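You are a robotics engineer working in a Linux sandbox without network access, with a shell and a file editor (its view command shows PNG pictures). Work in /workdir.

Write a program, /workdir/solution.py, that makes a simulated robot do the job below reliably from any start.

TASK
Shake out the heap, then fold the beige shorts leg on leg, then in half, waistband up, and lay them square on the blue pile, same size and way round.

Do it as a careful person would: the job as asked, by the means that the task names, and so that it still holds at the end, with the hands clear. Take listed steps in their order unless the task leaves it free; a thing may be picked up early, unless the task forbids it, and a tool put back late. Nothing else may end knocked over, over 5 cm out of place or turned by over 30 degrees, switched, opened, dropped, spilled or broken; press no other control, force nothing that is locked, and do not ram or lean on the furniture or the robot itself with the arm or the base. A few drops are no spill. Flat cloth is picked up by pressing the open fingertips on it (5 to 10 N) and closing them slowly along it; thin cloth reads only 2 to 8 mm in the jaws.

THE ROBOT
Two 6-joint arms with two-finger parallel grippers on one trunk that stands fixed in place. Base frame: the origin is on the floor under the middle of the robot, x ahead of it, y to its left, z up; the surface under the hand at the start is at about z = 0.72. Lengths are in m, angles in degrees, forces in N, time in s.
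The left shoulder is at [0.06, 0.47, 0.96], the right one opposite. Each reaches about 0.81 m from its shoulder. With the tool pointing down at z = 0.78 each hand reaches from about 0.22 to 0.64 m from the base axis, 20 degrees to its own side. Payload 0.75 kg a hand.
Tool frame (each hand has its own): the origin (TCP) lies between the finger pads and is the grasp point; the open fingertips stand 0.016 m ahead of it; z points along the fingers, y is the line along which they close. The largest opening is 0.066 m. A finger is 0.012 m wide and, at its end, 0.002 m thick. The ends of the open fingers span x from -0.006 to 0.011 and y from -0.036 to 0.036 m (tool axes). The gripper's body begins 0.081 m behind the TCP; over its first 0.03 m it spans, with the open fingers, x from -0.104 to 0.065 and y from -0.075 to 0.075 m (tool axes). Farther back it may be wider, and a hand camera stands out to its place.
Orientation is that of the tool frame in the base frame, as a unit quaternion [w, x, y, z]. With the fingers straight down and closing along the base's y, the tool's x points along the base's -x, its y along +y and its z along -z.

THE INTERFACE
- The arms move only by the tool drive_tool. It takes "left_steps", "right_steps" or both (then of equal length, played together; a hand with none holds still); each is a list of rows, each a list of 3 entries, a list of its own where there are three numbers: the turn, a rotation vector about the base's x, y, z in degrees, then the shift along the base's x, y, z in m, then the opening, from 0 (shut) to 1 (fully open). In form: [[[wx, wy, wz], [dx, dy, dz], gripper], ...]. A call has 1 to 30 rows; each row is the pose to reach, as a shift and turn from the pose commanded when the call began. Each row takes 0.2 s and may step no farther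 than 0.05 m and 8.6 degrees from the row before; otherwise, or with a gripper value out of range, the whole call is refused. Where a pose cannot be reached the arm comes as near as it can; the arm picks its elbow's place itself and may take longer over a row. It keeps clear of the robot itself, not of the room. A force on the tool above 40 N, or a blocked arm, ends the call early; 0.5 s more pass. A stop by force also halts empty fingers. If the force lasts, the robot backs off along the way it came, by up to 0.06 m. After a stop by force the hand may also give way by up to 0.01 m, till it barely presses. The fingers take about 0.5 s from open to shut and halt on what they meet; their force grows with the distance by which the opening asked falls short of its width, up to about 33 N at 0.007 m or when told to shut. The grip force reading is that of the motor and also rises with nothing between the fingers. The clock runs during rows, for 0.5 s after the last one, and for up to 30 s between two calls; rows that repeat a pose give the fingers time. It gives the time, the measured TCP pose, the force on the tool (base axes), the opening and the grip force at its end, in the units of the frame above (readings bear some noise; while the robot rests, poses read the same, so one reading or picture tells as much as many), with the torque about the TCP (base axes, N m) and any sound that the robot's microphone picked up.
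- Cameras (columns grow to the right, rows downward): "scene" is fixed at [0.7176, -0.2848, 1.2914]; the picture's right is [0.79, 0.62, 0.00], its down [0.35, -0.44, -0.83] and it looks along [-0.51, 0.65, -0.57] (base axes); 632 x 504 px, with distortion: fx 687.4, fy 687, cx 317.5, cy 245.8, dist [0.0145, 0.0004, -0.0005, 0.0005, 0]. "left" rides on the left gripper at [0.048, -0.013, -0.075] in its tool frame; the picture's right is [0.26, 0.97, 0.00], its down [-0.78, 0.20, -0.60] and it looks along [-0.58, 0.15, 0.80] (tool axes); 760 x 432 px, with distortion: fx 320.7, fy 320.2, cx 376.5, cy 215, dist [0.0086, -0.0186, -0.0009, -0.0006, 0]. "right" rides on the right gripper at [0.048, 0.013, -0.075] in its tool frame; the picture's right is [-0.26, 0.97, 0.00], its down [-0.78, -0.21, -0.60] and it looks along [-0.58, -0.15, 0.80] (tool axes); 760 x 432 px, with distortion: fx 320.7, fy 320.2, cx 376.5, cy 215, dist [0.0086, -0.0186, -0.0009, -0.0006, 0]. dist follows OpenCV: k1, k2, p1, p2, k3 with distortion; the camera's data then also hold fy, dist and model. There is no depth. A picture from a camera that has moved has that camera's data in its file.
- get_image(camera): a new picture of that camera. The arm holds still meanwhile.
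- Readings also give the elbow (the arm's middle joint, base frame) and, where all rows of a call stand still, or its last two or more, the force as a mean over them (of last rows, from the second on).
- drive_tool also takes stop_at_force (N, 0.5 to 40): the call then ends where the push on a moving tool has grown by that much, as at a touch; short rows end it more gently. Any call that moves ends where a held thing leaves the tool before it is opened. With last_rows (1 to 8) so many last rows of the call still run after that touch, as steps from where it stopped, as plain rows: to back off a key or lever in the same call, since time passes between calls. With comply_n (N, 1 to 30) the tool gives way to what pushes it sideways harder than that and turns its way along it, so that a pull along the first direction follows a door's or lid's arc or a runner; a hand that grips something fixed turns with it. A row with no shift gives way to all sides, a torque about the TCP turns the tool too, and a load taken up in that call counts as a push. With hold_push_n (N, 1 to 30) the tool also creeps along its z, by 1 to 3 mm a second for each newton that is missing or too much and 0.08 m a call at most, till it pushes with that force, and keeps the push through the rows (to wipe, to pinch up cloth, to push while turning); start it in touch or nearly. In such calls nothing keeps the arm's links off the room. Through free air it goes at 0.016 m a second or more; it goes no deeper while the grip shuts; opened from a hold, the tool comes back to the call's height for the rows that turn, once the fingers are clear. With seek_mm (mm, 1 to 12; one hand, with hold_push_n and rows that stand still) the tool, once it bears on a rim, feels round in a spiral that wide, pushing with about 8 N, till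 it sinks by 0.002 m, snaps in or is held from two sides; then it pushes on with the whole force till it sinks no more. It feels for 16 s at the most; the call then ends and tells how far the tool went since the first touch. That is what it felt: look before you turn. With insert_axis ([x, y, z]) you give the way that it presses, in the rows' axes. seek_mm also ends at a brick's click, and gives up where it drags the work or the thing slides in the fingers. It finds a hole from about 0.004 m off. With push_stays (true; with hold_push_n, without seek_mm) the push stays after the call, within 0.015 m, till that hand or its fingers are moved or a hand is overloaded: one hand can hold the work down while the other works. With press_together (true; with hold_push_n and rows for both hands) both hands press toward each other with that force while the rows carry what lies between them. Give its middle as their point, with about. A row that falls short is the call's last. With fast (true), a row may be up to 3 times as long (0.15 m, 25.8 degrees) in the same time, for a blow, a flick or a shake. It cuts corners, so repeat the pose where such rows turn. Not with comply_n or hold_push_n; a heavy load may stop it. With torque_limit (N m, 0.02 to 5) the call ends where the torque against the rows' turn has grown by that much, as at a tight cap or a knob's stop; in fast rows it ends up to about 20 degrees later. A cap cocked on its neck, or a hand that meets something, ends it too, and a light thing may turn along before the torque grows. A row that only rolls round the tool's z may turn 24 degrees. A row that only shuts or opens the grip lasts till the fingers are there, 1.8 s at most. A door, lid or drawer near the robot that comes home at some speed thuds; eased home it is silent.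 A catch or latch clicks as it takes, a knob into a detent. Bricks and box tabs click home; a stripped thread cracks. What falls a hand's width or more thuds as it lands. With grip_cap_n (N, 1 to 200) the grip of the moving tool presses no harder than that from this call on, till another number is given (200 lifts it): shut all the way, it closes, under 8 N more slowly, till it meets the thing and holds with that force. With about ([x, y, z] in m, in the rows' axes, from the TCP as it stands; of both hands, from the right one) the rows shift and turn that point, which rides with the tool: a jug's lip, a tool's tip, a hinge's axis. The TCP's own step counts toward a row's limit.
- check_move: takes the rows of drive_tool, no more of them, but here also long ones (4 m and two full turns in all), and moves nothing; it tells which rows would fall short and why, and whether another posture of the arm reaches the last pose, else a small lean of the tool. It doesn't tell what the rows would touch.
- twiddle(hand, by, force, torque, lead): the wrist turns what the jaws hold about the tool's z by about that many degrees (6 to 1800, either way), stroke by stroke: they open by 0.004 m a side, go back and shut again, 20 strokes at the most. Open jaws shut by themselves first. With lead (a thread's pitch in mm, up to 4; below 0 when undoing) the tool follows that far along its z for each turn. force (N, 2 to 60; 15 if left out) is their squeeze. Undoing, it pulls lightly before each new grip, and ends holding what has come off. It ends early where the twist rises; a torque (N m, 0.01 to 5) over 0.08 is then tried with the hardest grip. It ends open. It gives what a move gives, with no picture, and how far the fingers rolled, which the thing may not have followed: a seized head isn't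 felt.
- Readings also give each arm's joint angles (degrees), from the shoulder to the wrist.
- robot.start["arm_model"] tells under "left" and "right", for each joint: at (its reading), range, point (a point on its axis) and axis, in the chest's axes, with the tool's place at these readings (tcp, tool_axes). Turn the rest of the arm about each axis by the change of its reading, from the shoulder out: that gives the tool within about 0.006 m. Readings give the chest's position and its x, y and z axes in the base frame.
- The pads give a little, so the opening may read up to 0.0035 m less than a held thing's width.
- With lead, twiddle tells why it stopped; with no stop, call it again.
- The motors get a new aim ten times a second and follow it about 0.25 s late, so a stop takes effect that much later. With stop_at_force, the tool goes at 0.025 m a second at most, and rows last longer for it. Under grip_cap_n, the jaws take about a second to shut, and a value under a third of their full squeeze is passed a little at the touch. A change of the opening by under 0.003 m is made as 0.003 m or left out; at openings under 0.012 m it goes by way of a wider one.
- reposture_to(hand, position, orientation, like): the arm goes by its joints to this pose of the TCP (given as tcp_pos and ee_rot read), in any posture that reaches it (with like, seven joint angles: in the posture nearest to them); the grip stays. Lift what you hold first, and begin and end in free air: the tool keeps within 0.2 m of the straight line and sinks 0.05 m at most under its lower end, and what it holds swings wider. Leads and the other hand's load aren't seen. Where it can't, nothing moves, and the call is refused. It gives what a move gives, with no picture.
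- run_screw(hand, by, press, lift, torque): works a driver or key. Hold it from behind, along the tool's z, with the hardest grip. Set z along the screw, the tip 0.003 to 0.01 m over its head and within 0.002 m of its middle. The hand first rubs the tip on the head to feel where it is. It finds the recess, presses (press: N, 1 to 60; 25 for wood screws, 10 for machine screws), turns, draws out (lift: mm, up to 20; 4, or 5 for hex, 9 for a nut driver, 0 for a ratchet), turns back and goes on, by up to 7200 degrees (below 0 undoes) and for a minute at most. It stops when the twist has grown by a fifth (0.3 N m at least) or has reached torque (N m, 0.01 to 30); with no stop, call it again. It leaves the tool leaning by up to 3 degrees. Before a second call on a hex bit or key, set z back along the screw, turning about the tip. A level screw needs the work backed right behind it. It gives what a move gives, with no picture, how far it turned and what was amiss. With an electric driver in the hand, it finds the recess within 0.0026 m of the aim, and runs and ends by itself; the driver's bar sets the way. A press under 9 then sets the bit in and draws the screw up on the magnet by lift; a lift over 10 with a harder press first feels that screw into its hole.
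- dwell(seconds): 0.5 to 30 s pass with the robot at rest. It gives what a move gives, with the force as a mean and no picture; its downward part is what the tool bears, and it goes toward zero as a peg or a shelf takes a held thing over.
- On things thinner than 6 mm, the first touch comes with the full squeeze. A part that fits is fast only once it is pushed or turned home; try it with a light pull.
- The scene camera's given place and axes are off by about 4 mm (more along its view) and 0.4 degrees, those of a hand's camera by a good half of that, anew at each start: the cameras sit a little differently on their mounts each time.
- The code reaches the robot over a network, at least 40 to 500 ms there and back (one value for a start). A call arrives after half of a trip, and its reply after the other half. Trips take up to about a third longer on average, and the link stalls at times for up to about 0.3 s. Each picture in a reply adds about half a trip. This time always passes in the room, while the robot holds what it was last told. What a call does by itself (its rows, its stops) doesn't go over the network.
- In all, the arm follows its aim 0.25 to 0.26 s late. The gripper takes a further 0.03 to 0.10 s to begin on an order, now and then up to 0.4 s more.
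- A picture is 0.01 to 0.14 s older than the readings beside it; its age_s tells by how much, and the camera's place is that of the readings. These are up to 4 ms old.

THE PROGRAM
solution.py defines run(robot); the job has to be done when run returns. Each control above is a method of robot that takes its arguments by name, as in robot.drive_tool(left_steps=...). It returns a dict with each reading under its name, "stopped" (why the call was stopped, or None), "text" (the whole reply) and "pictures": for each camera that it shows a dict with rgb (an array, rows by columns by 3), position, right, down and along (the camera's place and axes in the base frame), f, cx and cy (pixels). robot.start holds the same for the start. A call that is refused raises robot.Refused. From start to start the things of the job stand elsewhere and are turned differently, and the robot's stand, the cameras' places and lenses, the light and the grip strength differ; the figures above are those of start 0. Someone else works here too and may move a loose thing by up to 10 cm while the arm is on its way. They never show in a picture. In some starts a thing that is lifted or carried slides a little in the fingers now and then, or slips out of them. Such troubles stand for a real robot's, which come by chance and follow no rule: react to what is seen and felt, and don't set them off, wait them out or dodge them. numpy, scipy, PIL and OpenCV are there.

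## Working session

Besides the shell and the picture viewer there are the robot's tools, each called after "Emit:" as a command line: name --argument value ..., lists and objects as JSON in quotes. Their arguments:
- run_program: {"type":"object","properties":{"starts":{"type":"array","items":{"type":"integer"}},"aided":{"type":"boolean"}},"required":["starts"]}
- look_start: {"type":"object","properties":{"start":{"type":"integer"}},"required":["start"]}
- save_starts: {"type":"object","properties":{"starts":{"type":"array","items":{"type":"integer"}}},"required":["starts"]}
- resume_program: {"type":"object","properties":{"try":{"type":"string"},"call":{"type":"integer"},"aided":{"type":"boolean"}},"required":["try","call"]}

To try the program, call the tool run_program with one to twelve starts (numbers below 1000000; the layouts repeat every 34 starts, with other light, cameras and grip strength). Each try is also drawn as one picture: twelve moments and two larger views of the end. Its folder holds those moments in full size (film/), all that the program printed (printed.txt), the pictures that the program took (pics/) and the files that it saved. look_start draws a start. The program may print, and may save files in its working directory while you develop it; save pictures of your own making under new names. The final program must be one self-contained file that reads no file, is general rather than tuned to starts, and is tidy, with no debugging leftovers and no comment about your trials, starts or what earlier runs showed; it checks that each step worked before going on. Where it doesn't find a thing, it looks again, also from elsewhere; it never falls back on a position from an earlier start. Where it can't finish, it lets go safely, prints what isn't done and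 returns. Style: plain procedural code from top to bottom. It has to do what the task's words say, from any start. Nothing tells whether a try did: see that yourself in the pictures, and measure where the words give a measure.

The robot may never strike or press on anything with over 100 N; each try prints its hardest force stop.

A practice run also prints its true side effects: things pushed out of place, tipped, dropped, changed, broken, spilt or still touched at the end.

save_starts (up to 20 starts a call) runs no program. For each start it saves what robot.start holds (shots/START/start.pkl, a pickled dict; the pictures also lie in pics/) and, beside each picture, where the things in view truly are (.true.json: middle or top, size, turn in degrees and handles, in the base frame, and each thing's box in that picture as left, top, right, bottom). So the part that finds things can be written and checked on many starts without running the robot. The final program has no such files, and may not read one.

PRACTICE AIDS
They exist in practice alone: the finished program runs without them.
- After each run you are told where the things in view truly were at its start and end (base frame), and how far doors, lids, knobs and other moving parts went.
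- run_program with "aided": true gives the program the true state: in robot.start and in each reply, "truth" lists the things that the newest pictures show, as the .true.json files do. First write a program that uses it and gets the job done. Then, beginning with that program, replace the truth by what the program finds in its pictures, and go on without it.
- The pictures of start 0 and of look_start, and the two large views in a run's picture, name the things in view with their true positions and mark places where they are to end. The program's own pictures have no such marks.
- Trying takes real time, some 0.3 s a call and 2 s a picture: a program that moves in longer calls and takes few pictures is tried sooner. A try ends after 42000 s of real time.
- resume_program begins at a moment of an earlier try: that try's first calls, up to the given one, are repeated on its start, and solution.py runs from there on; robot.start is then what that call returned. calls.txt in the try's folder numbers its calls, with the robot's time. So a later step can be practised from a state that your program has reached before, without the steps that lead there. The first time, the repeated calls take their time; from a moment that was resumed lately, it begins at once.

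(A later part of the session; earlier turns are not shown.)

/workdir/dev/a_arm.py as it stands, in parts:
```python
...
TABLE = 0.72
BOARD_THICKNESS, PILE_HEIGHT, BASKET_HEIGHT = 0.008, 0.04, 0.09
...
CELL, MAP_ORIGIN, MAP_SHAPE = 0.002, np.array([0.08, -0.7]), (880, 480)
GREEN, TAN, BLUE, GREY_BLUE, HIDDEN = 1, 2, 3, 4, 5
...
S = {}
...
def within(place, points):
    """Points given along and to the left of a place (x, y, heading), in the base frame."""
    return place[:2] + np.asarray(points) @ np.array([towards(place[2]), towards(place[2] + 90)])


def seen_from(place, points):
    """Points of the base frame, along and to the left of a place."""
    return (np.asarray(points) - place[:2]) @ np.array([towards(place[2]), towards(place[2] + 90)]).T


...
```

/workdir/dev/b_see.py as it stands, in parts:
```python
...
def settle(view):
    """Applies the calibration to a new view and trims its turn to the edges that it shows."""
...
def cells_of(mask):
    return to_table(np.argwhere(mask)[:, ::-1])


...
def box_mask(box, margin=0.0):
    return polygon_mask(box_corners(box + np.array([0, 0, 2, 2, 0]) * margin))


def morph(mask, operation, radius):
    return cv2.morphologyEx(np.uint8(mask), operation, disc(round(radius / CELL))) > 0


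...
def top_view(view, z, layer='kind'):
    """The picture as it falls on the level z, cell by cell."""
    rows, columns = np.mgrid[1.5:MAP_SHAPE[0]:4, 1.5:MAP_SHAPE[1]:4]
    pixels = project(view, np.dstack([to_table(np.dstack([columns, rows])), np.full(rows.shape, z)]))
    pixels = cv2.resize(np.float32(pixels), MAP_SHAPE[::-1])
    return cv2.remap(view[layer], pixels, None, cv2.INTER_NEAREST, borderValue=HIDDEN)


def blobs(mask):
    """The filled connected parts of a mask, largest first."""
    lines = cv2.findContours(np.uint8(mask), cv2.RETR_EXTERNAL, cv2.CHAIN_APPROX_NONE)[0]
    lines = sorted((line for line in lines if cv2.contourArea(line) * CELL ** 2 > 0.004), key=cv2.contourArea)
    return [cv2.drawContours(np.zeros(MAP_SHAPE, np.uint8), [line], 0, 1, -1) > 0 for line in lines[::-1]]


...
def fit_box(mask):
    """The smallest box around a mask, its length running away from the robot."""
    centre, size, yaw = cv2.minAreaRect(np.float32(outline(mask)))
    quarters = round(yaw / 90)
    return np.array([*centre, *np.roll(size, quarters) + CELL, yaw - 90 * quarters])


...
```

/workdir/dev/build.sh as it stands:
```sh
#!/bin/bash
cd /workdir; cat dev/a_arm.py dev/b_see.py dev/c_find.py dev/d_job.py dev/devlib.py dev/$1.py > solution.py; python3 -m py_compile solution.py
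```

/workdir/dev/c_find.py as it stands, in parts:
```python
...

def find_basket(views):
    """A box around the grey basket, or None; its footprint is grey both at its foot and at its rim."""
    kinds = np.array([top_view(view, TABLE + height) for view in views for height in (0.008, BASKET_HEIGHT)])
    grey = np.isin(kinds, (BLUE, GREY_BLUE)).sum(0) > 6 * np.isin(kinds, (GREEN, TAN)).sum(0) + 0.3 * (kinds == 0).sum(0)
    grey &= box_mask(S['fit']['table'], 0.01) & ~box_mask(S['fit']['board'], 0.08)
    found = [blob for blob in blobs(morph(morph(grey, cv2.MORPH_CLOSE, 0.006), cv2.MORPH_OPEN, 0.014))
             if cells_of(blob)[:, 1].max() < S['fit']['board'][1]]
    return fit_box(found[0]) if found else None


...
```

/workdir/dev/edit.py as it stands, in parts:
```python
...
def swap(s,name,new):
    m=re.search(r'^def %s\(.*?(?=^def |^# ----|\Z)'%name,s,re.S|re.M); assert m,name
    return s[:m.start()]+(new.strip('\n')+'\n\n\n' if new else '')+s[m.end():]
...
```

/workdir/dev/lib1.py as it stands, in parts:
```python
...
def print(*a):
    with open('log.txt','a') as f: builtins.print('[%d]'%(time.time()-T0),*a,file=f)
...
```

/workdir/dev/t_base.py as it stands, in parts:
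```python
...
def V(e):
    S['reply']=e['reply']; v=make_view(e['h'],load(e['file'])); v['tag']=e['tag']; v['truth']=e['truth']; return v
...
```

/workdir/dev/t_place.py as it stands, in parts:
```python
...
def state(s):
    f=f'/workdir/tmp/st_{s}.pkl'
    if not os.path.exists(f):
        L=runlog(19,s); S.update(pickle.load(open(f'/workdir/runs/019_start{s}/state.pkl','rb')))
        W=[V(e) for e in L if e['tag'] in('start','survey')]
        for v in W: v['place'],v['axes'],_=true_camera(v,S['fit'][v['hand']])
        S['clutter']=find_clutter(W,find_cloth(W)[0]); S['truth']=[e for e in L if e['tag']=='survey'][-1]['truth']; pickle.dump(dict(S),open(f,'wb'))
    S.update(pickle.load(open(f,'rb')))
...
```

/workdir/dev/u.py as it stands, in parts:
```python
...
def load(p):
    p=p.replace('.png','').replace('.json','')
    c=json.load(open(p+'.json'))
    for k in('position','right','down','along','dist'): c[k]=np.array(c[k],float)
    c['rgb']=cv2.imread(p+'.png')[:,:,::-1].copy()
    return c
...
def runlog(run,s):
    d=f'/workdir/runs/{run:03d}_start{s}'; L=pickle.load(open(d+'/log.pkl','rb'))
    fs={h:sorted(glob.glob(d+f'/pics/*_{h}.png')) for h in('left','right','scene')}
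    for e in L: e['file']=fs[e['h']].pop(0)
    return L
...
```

```bash
cd /workdir/dev; cat t_b2.py; cat t_bask.py; cat u.py; cat lay.py; cat mock.py
```

```text
from t_base import *
for rs in sys.argv[1].split(','):
    run,s=map(int,rs.split(':')); L=runlog(run,s); S.update(pickle.load(open(f'/workdir/runs/{run:03d}_start{s}/state.pkl','rb')))
    E=[e for e in L if e['tag'] in('survey','start')]; W=[settle(V(e)) for e in E]; b=next(e['truth']['work basket'] for e in L if 'work basket' in e['truth']); B=np.r_[b['centre'][:2],.29,.22,b['yaw']]
    print(rs,((find_basket(W)-B)*([1000]*4+[1])).round().astype(int).tolist(),end='; ')
from t_base import *
ims=[]
for rs in sys.argv[1].split(','):
    run,s=map(int,rs.split(':')); L=runlog(run,s); S.update(pickle.load(open(f'/workdir/runs/{run:03d}_start{s}/state.pkl','rb')))
    E=[e for e in L if e['tag'] in('survey',)]; W=[settle(V(e)) for e in E]; b=L[-1]['truth'].get('work basket',dict(centre=[.6,-.35],yaw=0)); B=np.r_[b['centre'][:2],.29,.22,b['yaw']]
    kinds=np.array([top_view(v,.81) for v in W]); m=box_mask(B,-.01); k=kinds[:,m]; k=k[k!=HIDDEN]; print(rs,(np.bincount(k,minlength=5)/len(k)).round(2),end='; ')
    n=np.maximum((kinds!=HIDDEN).sum(0),1); im=np.uint8(255*np.dstack([(kinds==0).sum(0)/n,(kinds==GREEN).sum(0)/n,np.isin(kinds,(BLUE,GREY_BLUE)).sum(0)/n])); im=cv2.resize(im,None,fx=2,fy=2); poly(im,box_corners(B),(255,255,0)); poly(im,box_corners(S['fit']['table']),(255,255,255))
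    ims.append(lab(cv2.resize(pic(im,.3,1.0,-.7,.1),(400,350)),rs))
mont(ims,'/workdir/tmp/a.png',6,300)
import json,cv2,numpy as np,glob,sys
sys.path.insert(0,'/workdir')
from mont import mont
def load(p):
    p=p.replace('.png','').replace('.json','')
    c=json.load(open(p+'.json'))
    for k in('position','right','down','along','dist'): c[k]=np.array(c[k],float)
    c['rgb']=cv2.imread(p+'.png')[:,:,::-1].copy()
    return c
def proj(c,P):
    P=np.asarray(P,float);d=P-c['position']
    z=np.maximum(d@c['along'],1e-4);x=d@c['right']/z;y=d@c['down']/z
    k1,k2,p1,p2,k3=c['dist'];r=np.minimum(x*x+y*y,2.5);g=1+k1*r+k2*r*r+k3*r**3
    return np.stack([c['cx']+c['f']*(x*g+2*p1*x*y+p2*(r+2*x*x)),c['cy']+c['fy']*(y*g+p1*(r+2*y*y)+2*p2*x*y)],-1)
def unproj(c,uv,z):
    K=np.array([[c['f'],0,c['cx']],[0,c['fy'],c['cy']],[0,0,1]])
    n=cv2.undistortPoints(np.array(uv,float).reshape(-1,1,2),K,c['dist']).reshape(-1,2)
    d=n[:,:1]*c['right']+n[:,1:]*c['down']+c['along']
    return c['position']+d*((z-c['position'][2])/d[:,2])[:,None]
def ortho(c,z=0.72,x0=0.1,x1=1.0,y0=-0.6,y1=1.1,s=0.002,grid=True):
    X,Y=np.meshgrid(np.arange(x1,x0,-s),np.arange(y1,y0,-s),indexing='ij')
    uv=proj(c,np.stack([X,Y,X*0+z],-1)).astype(np.float32)
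    im=cv2.remap(c['rgb'][:,:,::-1],uv[...,0],uv[...,1],cv2.INTER_LINEAR)
    if grid:
        for x in np.arange(np.ceil(x0*10),x1*10):
            for y in np.arange(np.ceil(y0*10),y1*10):
                cv2.drawMarker(im,(int(round((y1-y/10)/s)),int(round((x1-x/10)/s))),(0,0,255),0,5)
            cv2.putText(im,'%.1f'%(x/10),(0,int((x1-x/10)/s)),0,0.4,(0,255,255))
        for y in np.arange(np.ceil(y0*10),y1*10): cv2.putText(im,'%.1f'%(y/10),(int((y1-y/10)/s)-8,im.shape[0]-4),0,0.4,(0,255,255))
    return im
import pickle
def runlog(run,s):
    d=f'/workdir/runs/{run:03d}_start{s}'; L=pickle.load(open(d+'/log.pkl','rb'))
    fs={h:sorted(glob.glob(d+f'/pics/*_{h}.png')) for h in('left','right','scene')}
    for e in L: e['file']=fs[e['h']].pop(0)
    return L
def lab(im,t):
    im=im.copy(); cv2.putText(im,t,(4,24),0,0.8,(0,0,0),4); cv2.putText(im,t,(4,24),0,0.8,(0,255,255),2); return im
import sys;sys.path.insert(0,'dev')
from u import *
def things(s): return {x['name']:x for c in('scene','left','right') for x in json.load(open(f'/workdir/shots/{s}/pics/000_{c}.true.json'))['things']}
if __name__=='__main__':
  ims=[]
  for s in range(34):
    th=things(s); im=np.full((200,310,3),255,np.uint8); P=lambda x,y:(int((0.9-y)*200),int((1.05-x)*200))
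    for y in np.arange(-0.6,0.9,0.2): cv2.line(im,P(0,y),P(1,y),(150,150,150) if abs(y)<.01 else (225,225,225))
    for x in np.arange(0.2,1.01,0.2): cv2.line(im,P(x,-1),P(x,1),(225,225,225))
    for sy in(.47,-.47): cv2.circle(im,P(.06,sy),int(.68*200),(0,180,0))
    for n,col in(('work basket',(0,0,255)),('pile board',(255,0,0))):
        if n not in th: continue
        t=th[n];a=np.radians(t['yaw']);R=np.array([[np.cos(a),-np.sin(a)],[np.sin(a),np.cos(a)]])
        k=(np.array([[1,1],[1,-1],[-1,-1],[-1,1]])*t['size'][:2]/2)@R.T+t['centre'][:2]
        cv2.polylines(im,[np.array([P(*q) for q in k])],True,col,2)
    if 'beige shorts' in th:
        t=th['beige shorts'];cv2.circle(im,P(*t['centre'][:2]),22,(0,140,200),2);cv2.circle(im,P(*t['own_corners'][3][:2]),4,(0,0,0),-1)
    cv2.putText(im,str(s),(3,18),0,.6,(0,0,0),2); cv2.rectangle(im,(0,0),(309,199),(0,0,0)); ims.append(im)
  mont(ims,'tmp/a.png',6,310)
import sys,pickle,json,numpy as np,os,time
from scipy.spatial.transform import Rotation as Rot
sys.path.insert(0,'/workdir/dev')
import lib0
from u import runlog,load
from t_arm import gap
class R:
    class Refused(Exception): pass
    def __init__(s,n):
        s.start=pickle.load(open(f'/workdir/shots/{n}/start.pkl','rb')); s.r=dict(s.start); s.n=n; s.L=[e for e in runlog(9,n) if e['tag']=='survey']
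        s.c={h:(np.array(s.r[h+'_tcp_pos']),Rot.from_quat(np.roll(s.r[h+'_ee_rot'],-1))) for h in('left','right')}; s.t=time.time()
    def drive_tool(s,fast=False,**k):
        r=dict(s.r); n=0; T={}
        if time.time()-s.t>1.2: print('   compute',round(time.time()-s.t,1),g['D']['tag'])
        assert not (fast and 'hold_push_n' in k)
        for h in('left','right'):
            rows=k.get(h+'_steps')
            if rows is None: continue
            assert 1<=len(rows)<=30 and n in(0,len(rows)); n=len(rows)
            p0,R0=s.c[h];pp,RR=p0,R0;bad=0
            for w,d,gr in rows:
                p=p0+d;Q=Rot.from_rotvec(np.radians(w))*R0
                assert np.linalg.norm(p-pp)<=(0.15 if fast else 0.05) and np.degrees((Q*RR.inv()).magnitude())<=(25.8 if fast else 8.6)
                if not lib0.ok(h,p,Q) and not bad: print(s.n,'t',round(r['time_s'],1),g['D']['tag'],'unreach',h,p.round(3),lib0.ik(h,p,Q));bad=1
                pp,RR=p,Q; T.setdefault(h,[]).append((p,Q))
                if 'clutter' in g['S'] and not bad and not g['clears_clutter'](*g['with_errors'](h,p,Q,1)): print(s.n,'t',round(r['time_s'],1),g['D']['tag'],'clutter',h,p.round(3));bad=1
            if 'hold_push_n' in k: p=p-[0,0,0.003]
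            s.c[h]=(p-[0,0,0.005*('hold_push_n' in k)],Q)
            r[h+'_tcp_pos']=p.tolist();r[h+'_ee_rot']=lib0.r2q(Q);r[h+'_width']=max(gr*0.066,0.005)
        gs=[gap(*[T[h][i] if h in T else s.c[h] for h in('left','right')]) for i in range(n)]; gg=min(gs)
        if gg[0]<.115: i=gs.index(gg); print(s.n,'t',round(r['time_s'],1),g['D']['tag'],'gap',gg,'row',i,'/',n,'end',gs[-1][0],[(T[h][i] if h in T else s.c[h])[0].round(2) for h in('left','right')])
        if s.L: r.update({k:v for k,v in s.L[0]['reply'].items() if 'joint' in k})
        r['time_s']+=0.2*n+0.7;s.r=r;s.t=time.time();return dict(r)
    def get_image(s,camera):
        if s.L: s.last=s.L.pop(0)
        s.r['time_s']+=0.3
        return {'pictures':{camera:load(s.last['file'])},'truth':[]}
def fake(g):
    real=g['find_cloth']; rp=g['find_pile']; S=g['S']; A=np.array
    def find_cloth(views):
        t=g['D']['tag']
        if t=='survey': g['KEEP']=real(views[-2:]); return real(views)
        if t=='heap':
            w=A(r.last['truth']['beige shorts']['own_corners'][3][:2]); sg=1 if w[0]>S['middle'][0] else -1; w=w+sg*0.016*g['towards'](18)
            P=[w,w+sg*.15*g['towards'](153),w+sg*.21*g['towards'](198),w+sg*.15*g['towards'](243)]; S['hints']=[w]
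        if t[:3]=='fan': h=S['hints'][0]; P=[h+[0,-.1],h+[-.285,-.02],h+[-.24,.2],h+[-.1,.15]]
        D=g['DOUBLED']; F=np.r_[D[1:],(D*[1,-1])[:0:-1]]
        if t=='flat': a,b=S['hints']; g['FP']=np.r_[(a+b)/2,g['heading'](a-b)-90]; P=g['within'](g['FP'],F+[.278,0])
        if t[:3]=='gap': F[[1,-1],1]=0; P=g['within'](g['FP'],F+[.235-.035*int(t[3]),0])
        if t=='doubled': P=g['within'](g['doubled_place'](),D)
        if t=='folded': P=g['within'](g['folded_place'](),[[0,0],[.275,0],[.275,-.18],[.21,-.2],[.21,-.31],[0,-.27]])
        m=g['polygon_mask'](A(P)); return m,~m
    g['find_cloth']=find_cloth; g['cloth_shift']=lambda *a:np.zeros(2); g['find_pile']=lambda v:rp(v) if g['D']['tag']=='survey' else g['box_mask'](S['pile'])
    rb=g['find_basket']
    def fb(v):
        if g['D']['tag']=='survey': return rb(v)
        b=S['basket'].copy(); b[[0,1,4]]=sys._getframe(2).f_locals.get('goal',b[[0,1,4]]); return b
    g['find_basket']=fb
    g['settle']=lambda v:v; g['find_shape']=lambda v,gs,p,k:gs+A([.012,-.012,-3])*(g['D']['tag']=='end'); g['MOCK']=1; g['inseams']=lambda v,p,d:(p,p)
os.makedirs('/workdir/tmp/m'+sys.argv[1],exist_ok=True); os.chdir('/workdir/tmp/m'+sys.argv[1])
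for n in map(int,sys.argv[1:]):
    if os.path.exists('log.txt'): os.remove('log.txt')
    g={};exec(compile(open('/workdir/solution.py').read(),'/workdir/solution.py','exec'),g); r=R(n); fake(g); g['run'](r); print(n,'time',round(r.r['time_s']),g['D']['tag']); os.system('grep -E "[0-9]] (place|NO LOOK|no tool)" log.txt | uniq -f1 | cut -c1-150')
```

```bash
cd /workdir; ls runs | grep -E '^02[23]' | tr '\n' ' '; cat dev/t_base.py | head -30; python3 dev/lay.py
```

```text
022_start0 022_start1 022_start10 022_start12 022_start14 022_start17 022_start21 022_start27 022_start3 022_start5 022_start6 022_start8 023_start36 023_start39 023_start40 023_start41 023_start43 023_start45 023_start47 023_start51 023_start54 023_start56 023_start63 023_start67 import sys,time;sys.path.insert(0,'/workdir/dev')
from u import *
import os
for f in ('a_arm','b_see','c_find'):
    if os.path.exists(f'/workdir/dev/{f}.py'): exec(compile(open(f'/workdir/dev/{f}.py').read(),f'/workdir/dev/{f}.py','exec'))
def note(*a): pass
np.set_printoptions(precision=2,suppress=True,linewidth=220,legacy='1.25')
def V(e):
    S['reply']=e['reply']; v=make_view(e['h'],load(e['file'])); v['tag']=e['tag']; v['truth']=e['truth']; return v
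def setup(run,s,fresh=False):
    L=runlog(run,s); f=f'/workdir/tmp/fit_{run}_{s}.pkl'
    if os.path.exists(f) and not fresh: S['fit']=pickle.load(open(f,'rb')); return L
    W=[V(e) for e in L if e['tag'] in('start','survey')]; t=time.time()
    S['fit']={'table':guess_table(W),'scene':np.zeros(6),'left':np.zeros(12),'right':np.zeros(12)}; t0=S['fit']['table'].copy()
    calibrate(W,(0.15,0.08,0.04)); S['fit']['board']=b0=guess_board(W,fit_box(find_pile(W))); calibrate(W,(0.04,0.02))
    b=[e for e in L if e['tag']=='survey'][-1]['truth'].get('pile board'); B=S['fit']['board']
    if b: print(s,'%.1fs'%(time.time()-t),'table',S['fit']['table'].round(3),'init',((t0-S['fit']['table'])[:4]*1000).round(),'board0',((b0[:2]-b['centre'][:2])*1000).round(),'err',((B[:2]-b['centre'][:2])*1000).round(),(B[2:4]*1000).round(),round((B[4]-b['yaw']+45)%90-45,1))
    pickle.dump(S['fit'],open(f,'wb')); return L
def pic(im,x0,x1,y0,y1,k=2):
    a,b=np.round(to_cell([[x0,y0],[x1,y1]])).astype(int); a=np.maximum(a,0)
    return np.ascontiguousarray(im[a[1]*k:b[1]*k,a[0]*k:b[0]*k].transpose(1,0,2)[::-1,::-1,::-1])
def rgbmap(W,z,k=2):
    rows,cols=np.mgrid[0:MAP_SHAPE[0]*k,0:MAP_SHAPE[1]*k]/k; P=np.dstack([to_table(np.dstack([cols,rows])),np.full(rows.shape,z)]).astype(np.float32); out=np.zeros(P.shape,np.uint8)
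    for v in W[::-1]:
        uv=project(v,P).astype(np.float32); m=cv2.remap(v['kind'],uv,None,0,borderValue=HIDDEN); m=(m!=HIDDEN)&((m!=0)|(out.sum(2)==0)); out[m]=cv2.remap(v['rgb'],uv,None,1)[m]
    return out
def cp(p,k=2): return tuple(np.round(to_cell(p)*k).astype(int).tolist())
def poly(im,P,col,k=2,closed=True): cv2.polylines(im,[np.int32(np.round(to_cell(P)*k))],closed,col,1)
```

View /workdir/tmp/a.png

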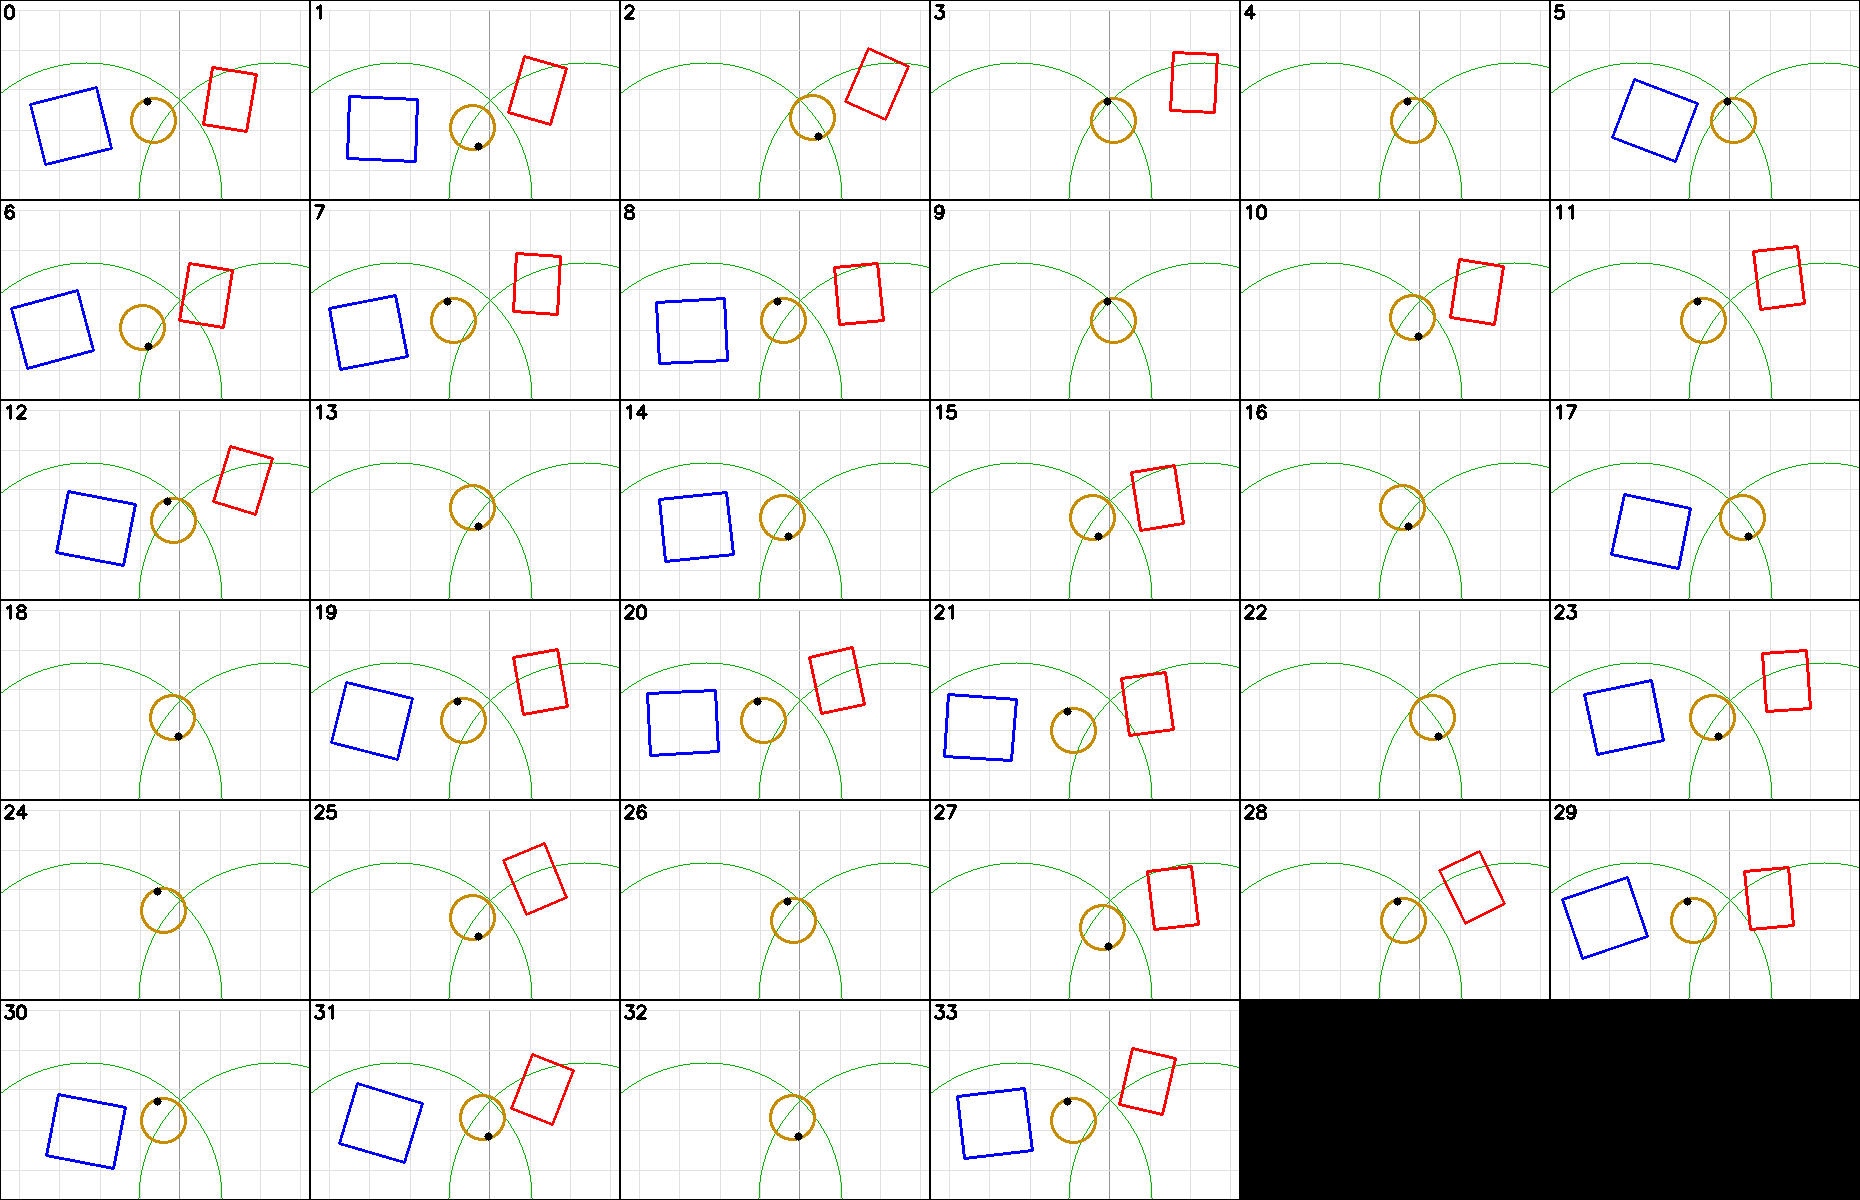

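```bash
cd /workdir/dev; cat > t_b3.py <<'EOF'
from t_base import *
RS=[(22,s) for s in (0,1,10,12,14,17,21,27,3,5,6,8)]+[(23,s) for s in (36,39,40,41,43,45,47,51,54,56,63,67)]
f='/workdir/tmp/bk.pkl'
if not os.path.exists(f):
  C=[]
  for run,s in RS:
    L=runlog(run,s); S.update(pickle.load(open(f'/workdir/runs/{run:03d}_start{s}/state.pkl','rb')))
    E=[e for e in L if e['tag'] in('survey','start')]; W=[settle(V(e)) for e in E]; b=next((e['truth']['work basket'] for e in L if 'work basket' in e['truth']),None)
    if b is None: continue
    B=np.r_[b['centre'][:2],.29,.22,b['yaw']]
    C.append((s,B,dict(S['fit']),{h:np.array([top_view(v,TABLE+h)[:450] for v in W]) for h in(.008,.03,.05,.07,.09)}))
  pickle.dump(C,open(f,'wb'))
C=pickle.load(open(f,'rb'))
for hs,w,w0 in (((.008,.09),6,.3),((.008,.09),2,.3),((.09,),1,.3),((.09,),2,.3),((.09,),3,.3),((.05,.09),2,.3),((.05,.09),3,.3),((.07,.09),3,.3),((.07,),3,.3),((.07,),6,.3),((.09,),6,0)):
    R=[]
    for s,B,fit,K in C:
        kinds=np.concatenate([K[h] for h in hs]); grey=np.zeros(MAP_SHAPE,bool)
        grey[:450] = np.isin(kinds, (BLUE, GREY_BLUE)).sum(0) > w * np.isin(kinds, (GREEN, TAN)).sum(0) + w0 * (kinds == 0).sum(0)
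        grey &= box_mask(fit['table'], 0.01) & ~box_mask(fit['board'], 0.08)
        found = blobs(morph(morph(grey, cv2.MORPH_CLOSE, 0.006), cv2.MORPH_OPEN, 0.014)); b=fit_box(found[0])
        P=lambda b:within(b[[0,1,4]],[.05,0]-b[2:4]/2)
        R.append(np.r_[(b-B)*([1000]*4+[1]),1000*(seen_from(B[[0,1,4]],P(b))[1]+.11)])
    R=np.array(R); print(hs,w,w0,'min',R.min(0).round(),'max',R.max(0).round())
EOF
python3 t_b3.py
```

```text
(0.008, 0.09) 6 0.3 min [ -3. -27. -19. -38.  -2. -51.] max [51.  5. 89. 44.  3. 25.]
(0.008, 0.09) 2 0.3 min [ -5. -25. -13.  -5.  -2. -52.] max [50.  5. 91. 48.  2.  6.]
(0.09,) 1 0.3 min [-15. -10.   1.   3.  -1. -10.] max [-1. 22. 23. 45.  3.  5.]
(0.09,) 2 0.3 min [-10.  -9.  -3.   1.  -1. -10.] max [ 2. 19. 18. 40.  3.  5.]
(0.09,) 3 0.3 min [ -9.  -9.  -4.  -1.  -1. -10.] max [ 3. 11. 14. 17.  2.  5.]
(0.05, 0.09) 2 0.3 min [ -7. -16.  -0.  -1.  -1. -55.] max [17. 13. 54. 68.  3.  4.]
(0.05, 0.09) 3 0.3 min [ -8. -17.  -1.  -3.  -1. -46.] max [21. 12. 56. 58.  2.  5.]
(0.07, 0.09) 3 0.3 min [ -9. -17.  -2.   2.  -1. -40.] max [ 6. 11. 39. 45.  1.  5.]
(0.07,) 3 0.3 min [ -0. -21.  13.   5.  -4. -51.] max [15.  9. 39. 54.  2.  3.]
(0.07,) 6 0.3 min [ -2. -22.  11.   4.  -3. -51.] max [16.  9. 37. 53.  2.  3.]
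(0.09,) 6 0 min [-9. -9. -7. -3. -1. -9.] max [ 5. 11. 10. 17.  1.  6.]
```

```bash
cd /workdir/dev; cat edit.py; python3 - <<'EOF'
from edit import *
s=open('c_find.py').read()
s=swap(s,'find_basket','''def find_basket(views):
    """A box around the rim of the grey basket, or None."""
    kinds = np.array([top_view(view, TABLE + BASKET_HEIGHT) for view in views])
    grey = np.isin(kinds, (BLUE, GREY_BLUE)).sum(0) > 4 * np.isin(kinds, (GREEN, TAN)).sum(0) + 0.2 * (kinds == 0).sum(0)
    grey &= box_mask(S['fit']['table'], 0.03) & ~box_mask(S['fit']['board'], 0.08)
    found = [blob for blob in blobs(morph(morph(grey, cv2.MORPH_CLOSE, 0.006), cv2.MORPH_OPEN, 0.014))
             if cells_of(blob)[:, 1].max() < S['fit']['board'][1]]
    return fit_box(found[0]) if found else None
''')
open('c_find.py','w').write(s)
EOF
python3 t_b2.py 22:0,22:1,22:10,22:12,22:14,22:17,22:21,22:27,22:3,22:5,22:6,22:8,23:36,23:39,23:40,23:41,23:43,23:45,23:47,23:51,23:54,23:56,23:63,23:67; ./build.sh e20; cd ..; python3 dev/mock.py 6 21 | cut -c1-200
```

```text
import re
def swap(s,name,new):
    m=re.search(r'^def %s\(.*?(?=^def |^# ----|\Z)'%name,s,re.S|re.M); assert m,name
    return s[:m.start()]+(new.strip('\n')+'\n\n\n' if new else '')+s[m.end():]
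def rep(s,a,b):
    assert s.count(a)==1,(s.count(a),a)
    return s.replace(a,b)
22:0 [-8, 1, 4, 3, 0]; 22:1 [-6, -9, 5, 1, -1]; 22:10 [1, 9, 7, 10, 1]; 22:12 [-4, 7, 9, 0, 0]; 22:14 [-2, 7, 8, 3, 0]; 22:17 [-2, 1, 3, 1, 0]; 22:21 [0, 5, -4, 1, 0]; 22:27 [-3, 11, 1, 17, 0]; 22:3 [-4, -1, 5, 0, 1]; 22:5 [-8, 2, 3, -3, 1]; 22:6 [-3, -4, 2, 1, -1]; 22:8 [-9, 0, -2, 5, 0]; 23:36 [-5, 2, 7, 2, 0]; 23:39 [-7, 1, 6, 0, 0]; 23:40 [-3, -5, 5, 9, -1]; 23:41 [-2, -4, 9, 4, 0]; 23:43 [-8, -2, -1, 2, 1]; 23:45 [0, -1, 12, 6, 1]; 23:47 [-6, -6, 8, 4, 0]; 23:51 [-5, 2, 0, -1, 0]; 23:54 [5, -3, 7, 2, 1]; 23:56 [0, 0, 1, 0, 0]; 23:63 [-2, 1, -2, 2, 0]; 23:67 [-5, -3, 12, 6, -1];    compute 2.7 survey
6 t 11.9 survey clutter right [ 0.46 -0.21  0.82]
6 t 14.8 survey clutter right [ 0.46 -0.21  0.8 ]
6 t 16.5 survey clutter right [ 0.47 -0.22  0.8 ]
6 t 25.3 basket clutter right [ 0.68 -0.3   0.82]
6 t 28.8 basket clutter right [ 0.68 -0.3   0.8 ]
6 t 30.5 basket clutter right [ 0.66 -0.29  0.8 ]
True True 25
6 time 43 basket
   compute 2.6 survey
21 t 11.9 survey clutter right [ 0.45 -0.3   0.82]
21 t 14.8 survey clutter right [ 0.45 -0.3   0.79]
21 t 16.5 survey clutter right [ 0.48 -0.3   0.79]
21 t 24.5 basket clutter right [ 0.69 -0.35  0.81]
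21 t 28.0 basket clutter right [ 0.69 -0.35  0.79]
21 t 29.7 basket clutter right [ 0.66 -0.34  0.79]
True True 25
21 time 39 basket
```

Emit:
run_program --starts '[74,89,97,70,85,62,65,49,75,81,59,73]' --aided true

```text
start 74: the program ran to its end; ended at 85 s after 83 calls; force stops 0; side effects: none; picture: runs/024_start74/film.png
truly, at the start (base frame, m): beige shorts middle [0.411, 0.19, 0.753], its own corners (two of the hem, then the upper outer ends) [[0.457, 0.179, 0.721], [0.448, 0.309, 0.721], [0.343, 0.308, 0.726], [0.318, 0.159, 0.722]], the middle of its top edge [0.391, 0.265, 0.721], 18% lying open; work basket middle [0.573, -0.131, 0.765], turned -9.0 degrees; folded blue shorts middle [0.4, 0.631, 0.752], turned -74.0 degrees; folded blue shorts middle [0.404, 0.638, 0.736], turned -76.0 degrees; pile board middle [0.403, 0.637, 0.724], turned -75.0 degrees
truly, at the end (base frame, m): beige shorts middle [0.411, 0.19, 0.753], its own corners (two of the hem, then the upper outer ends) [[0.457, 0.179, 0.721], [0.448, 0.309, 0.721], [0.343, 0.308, 0.726], [0.318, 0.159, 0.722]], the middle of its top edge [0.391, 0.265, 0.721], 18% lying open; folded blue shorts middle [0.4, 0.631, 0.752], turned -74.0 degrees; folded blue shorts middle [0.404, 0.638, 0.736], turned -76.0 degrees; pile board middle [0.403, 0.637, 0.724], turned -75.0 degrees
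False True 14

start 89: the program ran to its end; ended at 52 s after 37 calls; force stops 0; side effects: none; picture: runs/024_start89/film.png
truly, at the start (base frame, m): beige shorts middle [0.399, 0.181, 0.753], its own corners (two of the hem, then the upper outer ends) [[0.353, 0.191, 0.721], [0.362, 0.062, 0.721], [0.467, 0.063, 0.726], [0.492, 0.211, 0.722]], the middle of its top edge [0.419, 0.105, 0.721], 18% lying open; work basket middle [0.529, -0.188, 0.765], turned 8.0 degrees; folded blue shorts middle [0.408, 0.644, 0.752], turned -92.0 degrees; folded blue shorts middle [0.414, 0.649, 0.736], turned -95.0 degrees; pile board middle [0.412, 0.649, 0.724], turned -94.0 degrees
truly, at the end (base frame, m): beige shorts middle [0.399, 0.181, 0.753], its own corners (two of the hem, then the upper outer ends) [[0.353, 0.191, 0.721], [0.362, 0.062, 0.721], [0.467, 0.063, 0.726], [0.492, 0.211, 0.722]], the middle of its top edge [0.419, 0.105, 0.721], 18% lying open; folded blue shorts middle [0.408, 0.644, 0.752], turned -92.0 degrees; folded blue shorts middle [0.414, 0.649, 0.736], turned -95.0 degrees; pile board middle [0.412, 0.649, 0.724], turned -94.0 degrees
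False False 25

start 97: the program ran to its end; ended at 62 s after 69 calls; force stops 0; side effects: none; picture: runs/024_start97/film.png
truly, at the start (base frame, m): beige shorts middle [0.449, 0.181, 0.753], its own corners (two of the hem, then the upper outer ends) [[0.403, 0.191, 0.721], [0.412, 0.061, 0.721], [0.517, 0.063, 0.726], [0.542, 0.211, 0.722]], the middle of its top edge [0.469, 0.105, 0.721], 18% lying open; work basket middle [0.556, -0.197, 0.765], turned 5.0 degrees; folded blue shorts middle [0.457, 0.618, 0.752], turned -70.0 degrees; folded blue shorts middle [0.46, 0.626, 0.736], turned -73.0 degrees; pile board middle [0.459, 0.625, 0.724], turned -71.0 degrees
truly, at the end (base frame, m): beige shorts middle [0.449, 0.181, 0.753], its own corners (two of the hem, then the upper outer ends) [[0.403, 0.191, 0.721], [0.412, 0.061, 0.721], [0.517, 0.063, 0.726], [0.542, 0.211, 0.722]], the middle of its top edge [0.469, 0.105, 0.721], 18% lying open; folded blue shorts middle [0.457, 0.618, 0.752], turned -70.0 degrees; folded blue shorts middle [0.46, 0.626, 0.736], turned -73.0 degrees; pile board middle [0.459, 0.625, 0.724], turned -71.0 degrees
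True True 14

start 70: the program ran to its end; ended at 50 s after 32 calls; force stops 0; side effects: none; picture: runs/024_start70/film.png
truly, at the start (base frame, m): beige shorts middle [0.461, -0.06, 0.753], its own corners (two of the hem, then the upper outer ends) [[0.507, -0.071, 0.721], [0.498, 0.059, 0.721], [0.393, 0.058, 0.726], [0.368, -0.091, 0.722]], the middle of its top edge [0.441, 0.015, 0.721], 18% lying open; work basket middle [0.628, -0.384, 0.765], turned -24.0 degrees
truly, at the end (base frame, m): beige shorts middle [0.461, -0.06, 0.753], its own corners (two of the hem, then the upper outer ends) [[0.507, -0.071, 0.721], [0.498, 0.059, 0.721], [0.393, 0.058, 0.726], [0.368, -0.091, 0.722]], the middle of its top edge [0.441, 0.015, 0.721], 18% lying open; folded blue shorts middle [0.447, 0.386, 0.752], turned -108.0 degrees; folded blue shorts middle [0.454, 0.391, 0.736], turned -111.0 degrees; pile board middle [0.453, 0.39, 0.724], turned -109.0 degrees; work basket middle [0.619, -0.389, 0.765], turned -24.0 degrees
True True 25

start 85: the program ran to its end; ended at 87 s after 48 calls; force stops 0; side effects: none; picture: runs/024_start85/film.png
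truly, at the start (base frame, m): beige shorts middle [0.461, -0.061, 0.753], its own corners (two of the hem, then the upper outer ends) [[0.507, -0.071, 0.721], [0.498, 0.059, 0.721], [0.393, 0.057, 0.726], [0.368, -0.091, 0.722]], the middle of its top edge [0.441, 0.015, 0.721], 18% lying open; work basket middle [0.663, -0.387, 0.765], turned 24.0 degrees
truly, at the end (base frame, m): beige shorts middle [0.461, -0.061, 0.753], its own corners (two of the hem, then the upper outer ends) [[0.507, -0.071, 0.721], [0.498, 0.059, 0.721], [0.393, 0.057, 0.726], [0.368, -0.091, 0.722]], the middle of its top edge [0.441, 0.015, 0.721], 18% lying open; folded blue shorts middle [0.387, 0.389, 0.752], turned -101.0 degrees; folded blue shorts middle [0.393, 0.394, 0.736], turned -103.0 degrees; pile board middle [0.392, 0.394, 0.724], turned -102.0 degrees
False True 8

start 62: the program ran to its end; ended at 73 s after 91 calls; force stops 0; side effects: none; picture: runs/024_start62/film.png
truly, at the start (base frame, m): beige shorts middle [0.449, 0.081, 0.753], its own corners (two of the hem, then the upper outer ends) [[0.403, 0.091, 0.721], [0.412, -0.039, 0.721], [0.517, -0.037, 0.726], [0.542, 0.111, 0.722]], the middle of its top edge [0.469, 0.005, 0.721], 18% lying open; work basket middle [0.613, -0.261, 0.765], turned 26.0 degrees; folded blue shorts middle [0.43, 0.508, 0.752], turned -79.0 degrees; folded blue shorts middle [0.434, 0.516, 0.736], turned -82.0 degrees; pile board middle [0.433, 0.514, 0.724], turned -80.0 degrees
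truly, at the end (base frame, m): beige shorts middle [0.449, 0.081, 0.753], its own corners (two of the hem, then the upper outer ends) [[0.403, 0.091, 0.721], [0.412, -0.039, 0.721], [0.517, -0.037, 0.726], [0.542, 0.111, 0.722]], the middle of its top edge [0.469, 0.005, 0.721], 18% lying open; folded blue shorts middle [0.43, 0.508, 0.752], turned -79.0 degrees; folded blue shorts middle [0.434, 0.516, 0.736], turned -82.0 degrees; pile board middle [0.433, 0.514, 0.724], turned -80.0 degrees
False True 25

start 65: the program ran to its end; ended at 56 s after 69 calls; force stops 0; side effects: none; picture: runs/024_start65/film.png
truly, at the start (base frame, m): beige shorts middle [0.461, 0.039, 0.753], its own corners (two of the hem, then the upper outer ends) [[0.507, 0.029, 0.721], [0.498, 0.159, 0.721], [0.393, 0.157, 0.726], [0.368, 0.009, 0.722]], the middle of its top edge [0.441, 0.115, 0.721], 18% lying open; work basket middle [0.601, -0.261, 0.765], turned -21.0 degrees
truly, at the end (base frame, m): beige shorts middle [0.461, 0.039, 0.753], its own corners (two of the hem, then the upper outer ends) [[0.507, 0.029, 0.721], [0.498, 0.159, 0.721], [0.393, 0.157, 0.726], [0.368, 0.009, 0.722]], the middle of its top edge [0.441, 0.115, 0.721], 18% lying open; folded blue shorts middle [0.427, 0.54, 0.752], turned -106.0 degrees; folded blue shorts middle [0.434, 0.544, 0.736], turned -108.0 degrees; pile board middle [0.433, 0.544, 0.724], turned -107.0 degrees
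True True 8

start 49: the program ran to its end; ended at 57 s after 37 calls; force stops 0; side effects: none; picture: runs/024_start49/film.png
truly, at the start (base frame, m): beige shorts middle [0.461, 0.09, 0.753], its own corners (two of the hem, then the upper outer ends) [[0.507, 0.079, 0.721], [0.498, 0.209, 0.721], [0.393, 0.208, 0.726], [0.368, 0.059, 0.722]], the middle of its top edge [0.441, 0.165, 0.721], 18% lying open; work basket middle [0.56, -0.238, 0.765], turned 9.0 degrees
truly, at the end (base frame, m): beige shorts middle [0.461, 0.09, 0.753], its own corners (two of the hem, then the upper outer ends) [[0.507, 0.079, 0.721], [0.498, 0.209, 0.721], [0.393, 0.208, 0.726], [0.368, 0.059, 0.722]], the middle of its top edge [0.441, 0.165, 0.721], 18% lying open; folded blue shorts middle [0.458, 0.563, 0.752], turned -69.0 degrees; folded blue shorts middle [0.461, 0.571, 0.736], turned -72.0 degrees; pile board middle [0.459, 0.57, 0.724], turned -70.0 degrees
False False 25

start 75: the program ran to its end; ended at 49 s after 32 calls; force stops 0; side effects: none; picture: runs/024_start75/film.png
truly, at the start (base frame, m): beige shorts middle [0.449, 0.181, 0.753], its own corners (two of the hem, then the upper outer ends) [[0.403, 0.191, 0.721], [0.412, 0.061, 0.721], [0.517, 0.063, 0.726], [0.542, 0.211, 0.722]], the middle of its top edge [0.469, 0.105, 0.721], 18% lying open; folded blue shorts middle [0.384, 0.602, 0.752], turned -78.0 degrees; work basket middle [0.63, -0.234, 0.765], turned -3.0 degrees; folded blue shorts middle [0.388, 0.609, 0.736], turned -80.0 degrees; pile board middle [0.387, 0.608, 0.724], turned -79.0 degrees
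truly, at the end (base frame, m): beige shorts middle [0.449, 0.181, 0.753], its own corners (two of the hem, then the upper outer ends) [[0.403, 0.191, 0.721], [0.412, 0.061, 0.721], [0.517, 0.063, 0.726], [0.542, 0.211, 0.722]], the middle of its top edge [0.469, 0.105, 0.721], 18% lying open; folded blue shorts middle [0.384, 0.602, 0.752], turned -78.0 degrees; folded blue shorts middle [0.388, 0.609, 0.736], turned -80.0 degrees; pile board middle [0.387, 0.608, 0.724], turned -79.0 degrees
True True 25

start 81: the program ran to its end; ended at 49 s after 32 calls; force stops 0; side effects: none; picture: runs/024_start81/film.png
truly, at the start (base frame, m): beige shorts middle [0.511, 0.089, 0.753], its own corners (two of the hem, then the upper outer ends) [[0.557, 0.079, 0.721], [0.548, 0.209, 0.721], [0.443, 0.207, 0.726], [0.418, 0.059, 0.722]], the middle of its top edge [0.491, 0.165, 0.721], 18% lying open
truly, at the end (base frame, m): beige shorts middle [0.511, 0.089, 0.753], its own corners (two of the hem, then the upper outer ends) [[0.557, 0.079, 0.721], [0.548, 0.209, 0.721], [0.443, 0.207, 0.726], [0.418, 0.059, 0.722]], the middle of its top edge [0.491, 0.165, 0.721], 18% lying open; folded blue shorts middle [0.493, 0.537, 0.752], turned -90.0 degrees; folded blue shorts middle [0.498, 0.543, 0.736], turned -92.0 degrees; pile board middle [0.497, 0.543, 0.724], turned -91.0 degrees
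True True 25

start 59: the program ran to its end; ended at 65 s after 40 calls; force stops 0; side effects: none; picture: runs/024_start59/film.png
truly, at the start (base frame, m): beige shorts middle [0.461, 0.089, 0.753], its own corners (two of the hem, then the upper outer ends) [[0.507, 0.079, 0.721], [0.498, 0.209, 0.721], [0.393, 0.207, 0.726], [0.368, 0.059, 0.722]], the middle of its top edge [0.441, 0.165, 0.721], 18% lying open; folded blue shorts middle [0.391, 0.566, 0.752], turned -82.0 degrees; pile board middle [0.394, 0.572, 0.724], turned -83.0 degrees; folded blue shorts middle [0.396, 0.573, 0.736], turned -85.0 degrees
truly, at the end (base frame, m): beige shorts middle [0.461, 0.089, 0.753], its own corners (two of the hem, then the upper outer ends) [[0.507, 0.079, 0.721], [0.498, 0.209, 0.721], [0.393, 0.207, 0.726], [0.368, 0.059, 0.722]], the middle of its top edge [0.441, 0.165, 0.721], 18% lying open; folded blue shorts middle [0.391, 0.566, 0.752], turned -82.0 degrees; folded blue shorts middle [0.396, 0.573, 0.736], turned -85.0 degrees; pile board middle [0.394, 0.572, 0.724], turned -83.0 degrees
True True 8

start 73: the program ran to its end; ended at 52 s after 32 calls; force stops 0; side effects: none; picture: runs/024_start73/film.png
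truly, at the start (base frame, m): beige shorts middle [0.449, -0.019, 0.753], its own corners (two of the hem, then the upper outer ends) [[0.403, -0.009, 0.721], [0.412, -0.139, 0.721], [0.517, -0.137, 0.726], [0.542, 0.011, 0.722]], the middle of its top edge [0.469, -0.095, 0.721], 18% lying open; work basket middle [0.616, -0.398, 0.765], turned -3.0 degrees; folded blue shorts middle [0.441, 0.371, 0.752], turned -110.0 degrees; folded blue shorts middle [0.449, 0.375, 0.736], turned -112.0 degrees; pile board middle [0.447, 0.375, 0.724], turned -111.0 degrees
truly, at the end (base frame, m): beige shorts middle [0.449, -0.019, 0.753], its own corners (two of the hem, then the upper outer ends) [[0.403, -0.009, 0.721], [0.412, -0.139, 0.721], [0.517, -0.137, 0.726], [0.542, 0.011, 0.722]], the middle of its top edge [0.469, -0.095, 0.721], 18% lying open; folded blue shorts middle [0.441, 0.371, 0.752], turned -110.0 degrees; folded blue shorts middle [0.449, 0.375, 0.736], turned -112.0 degrees; pile board middle [0.447, 0.375, 0.724], turned -111.0 degrees; work basket middle [0.621, -0.401, 0.765], turned -2.0 degrees
True True 25
```

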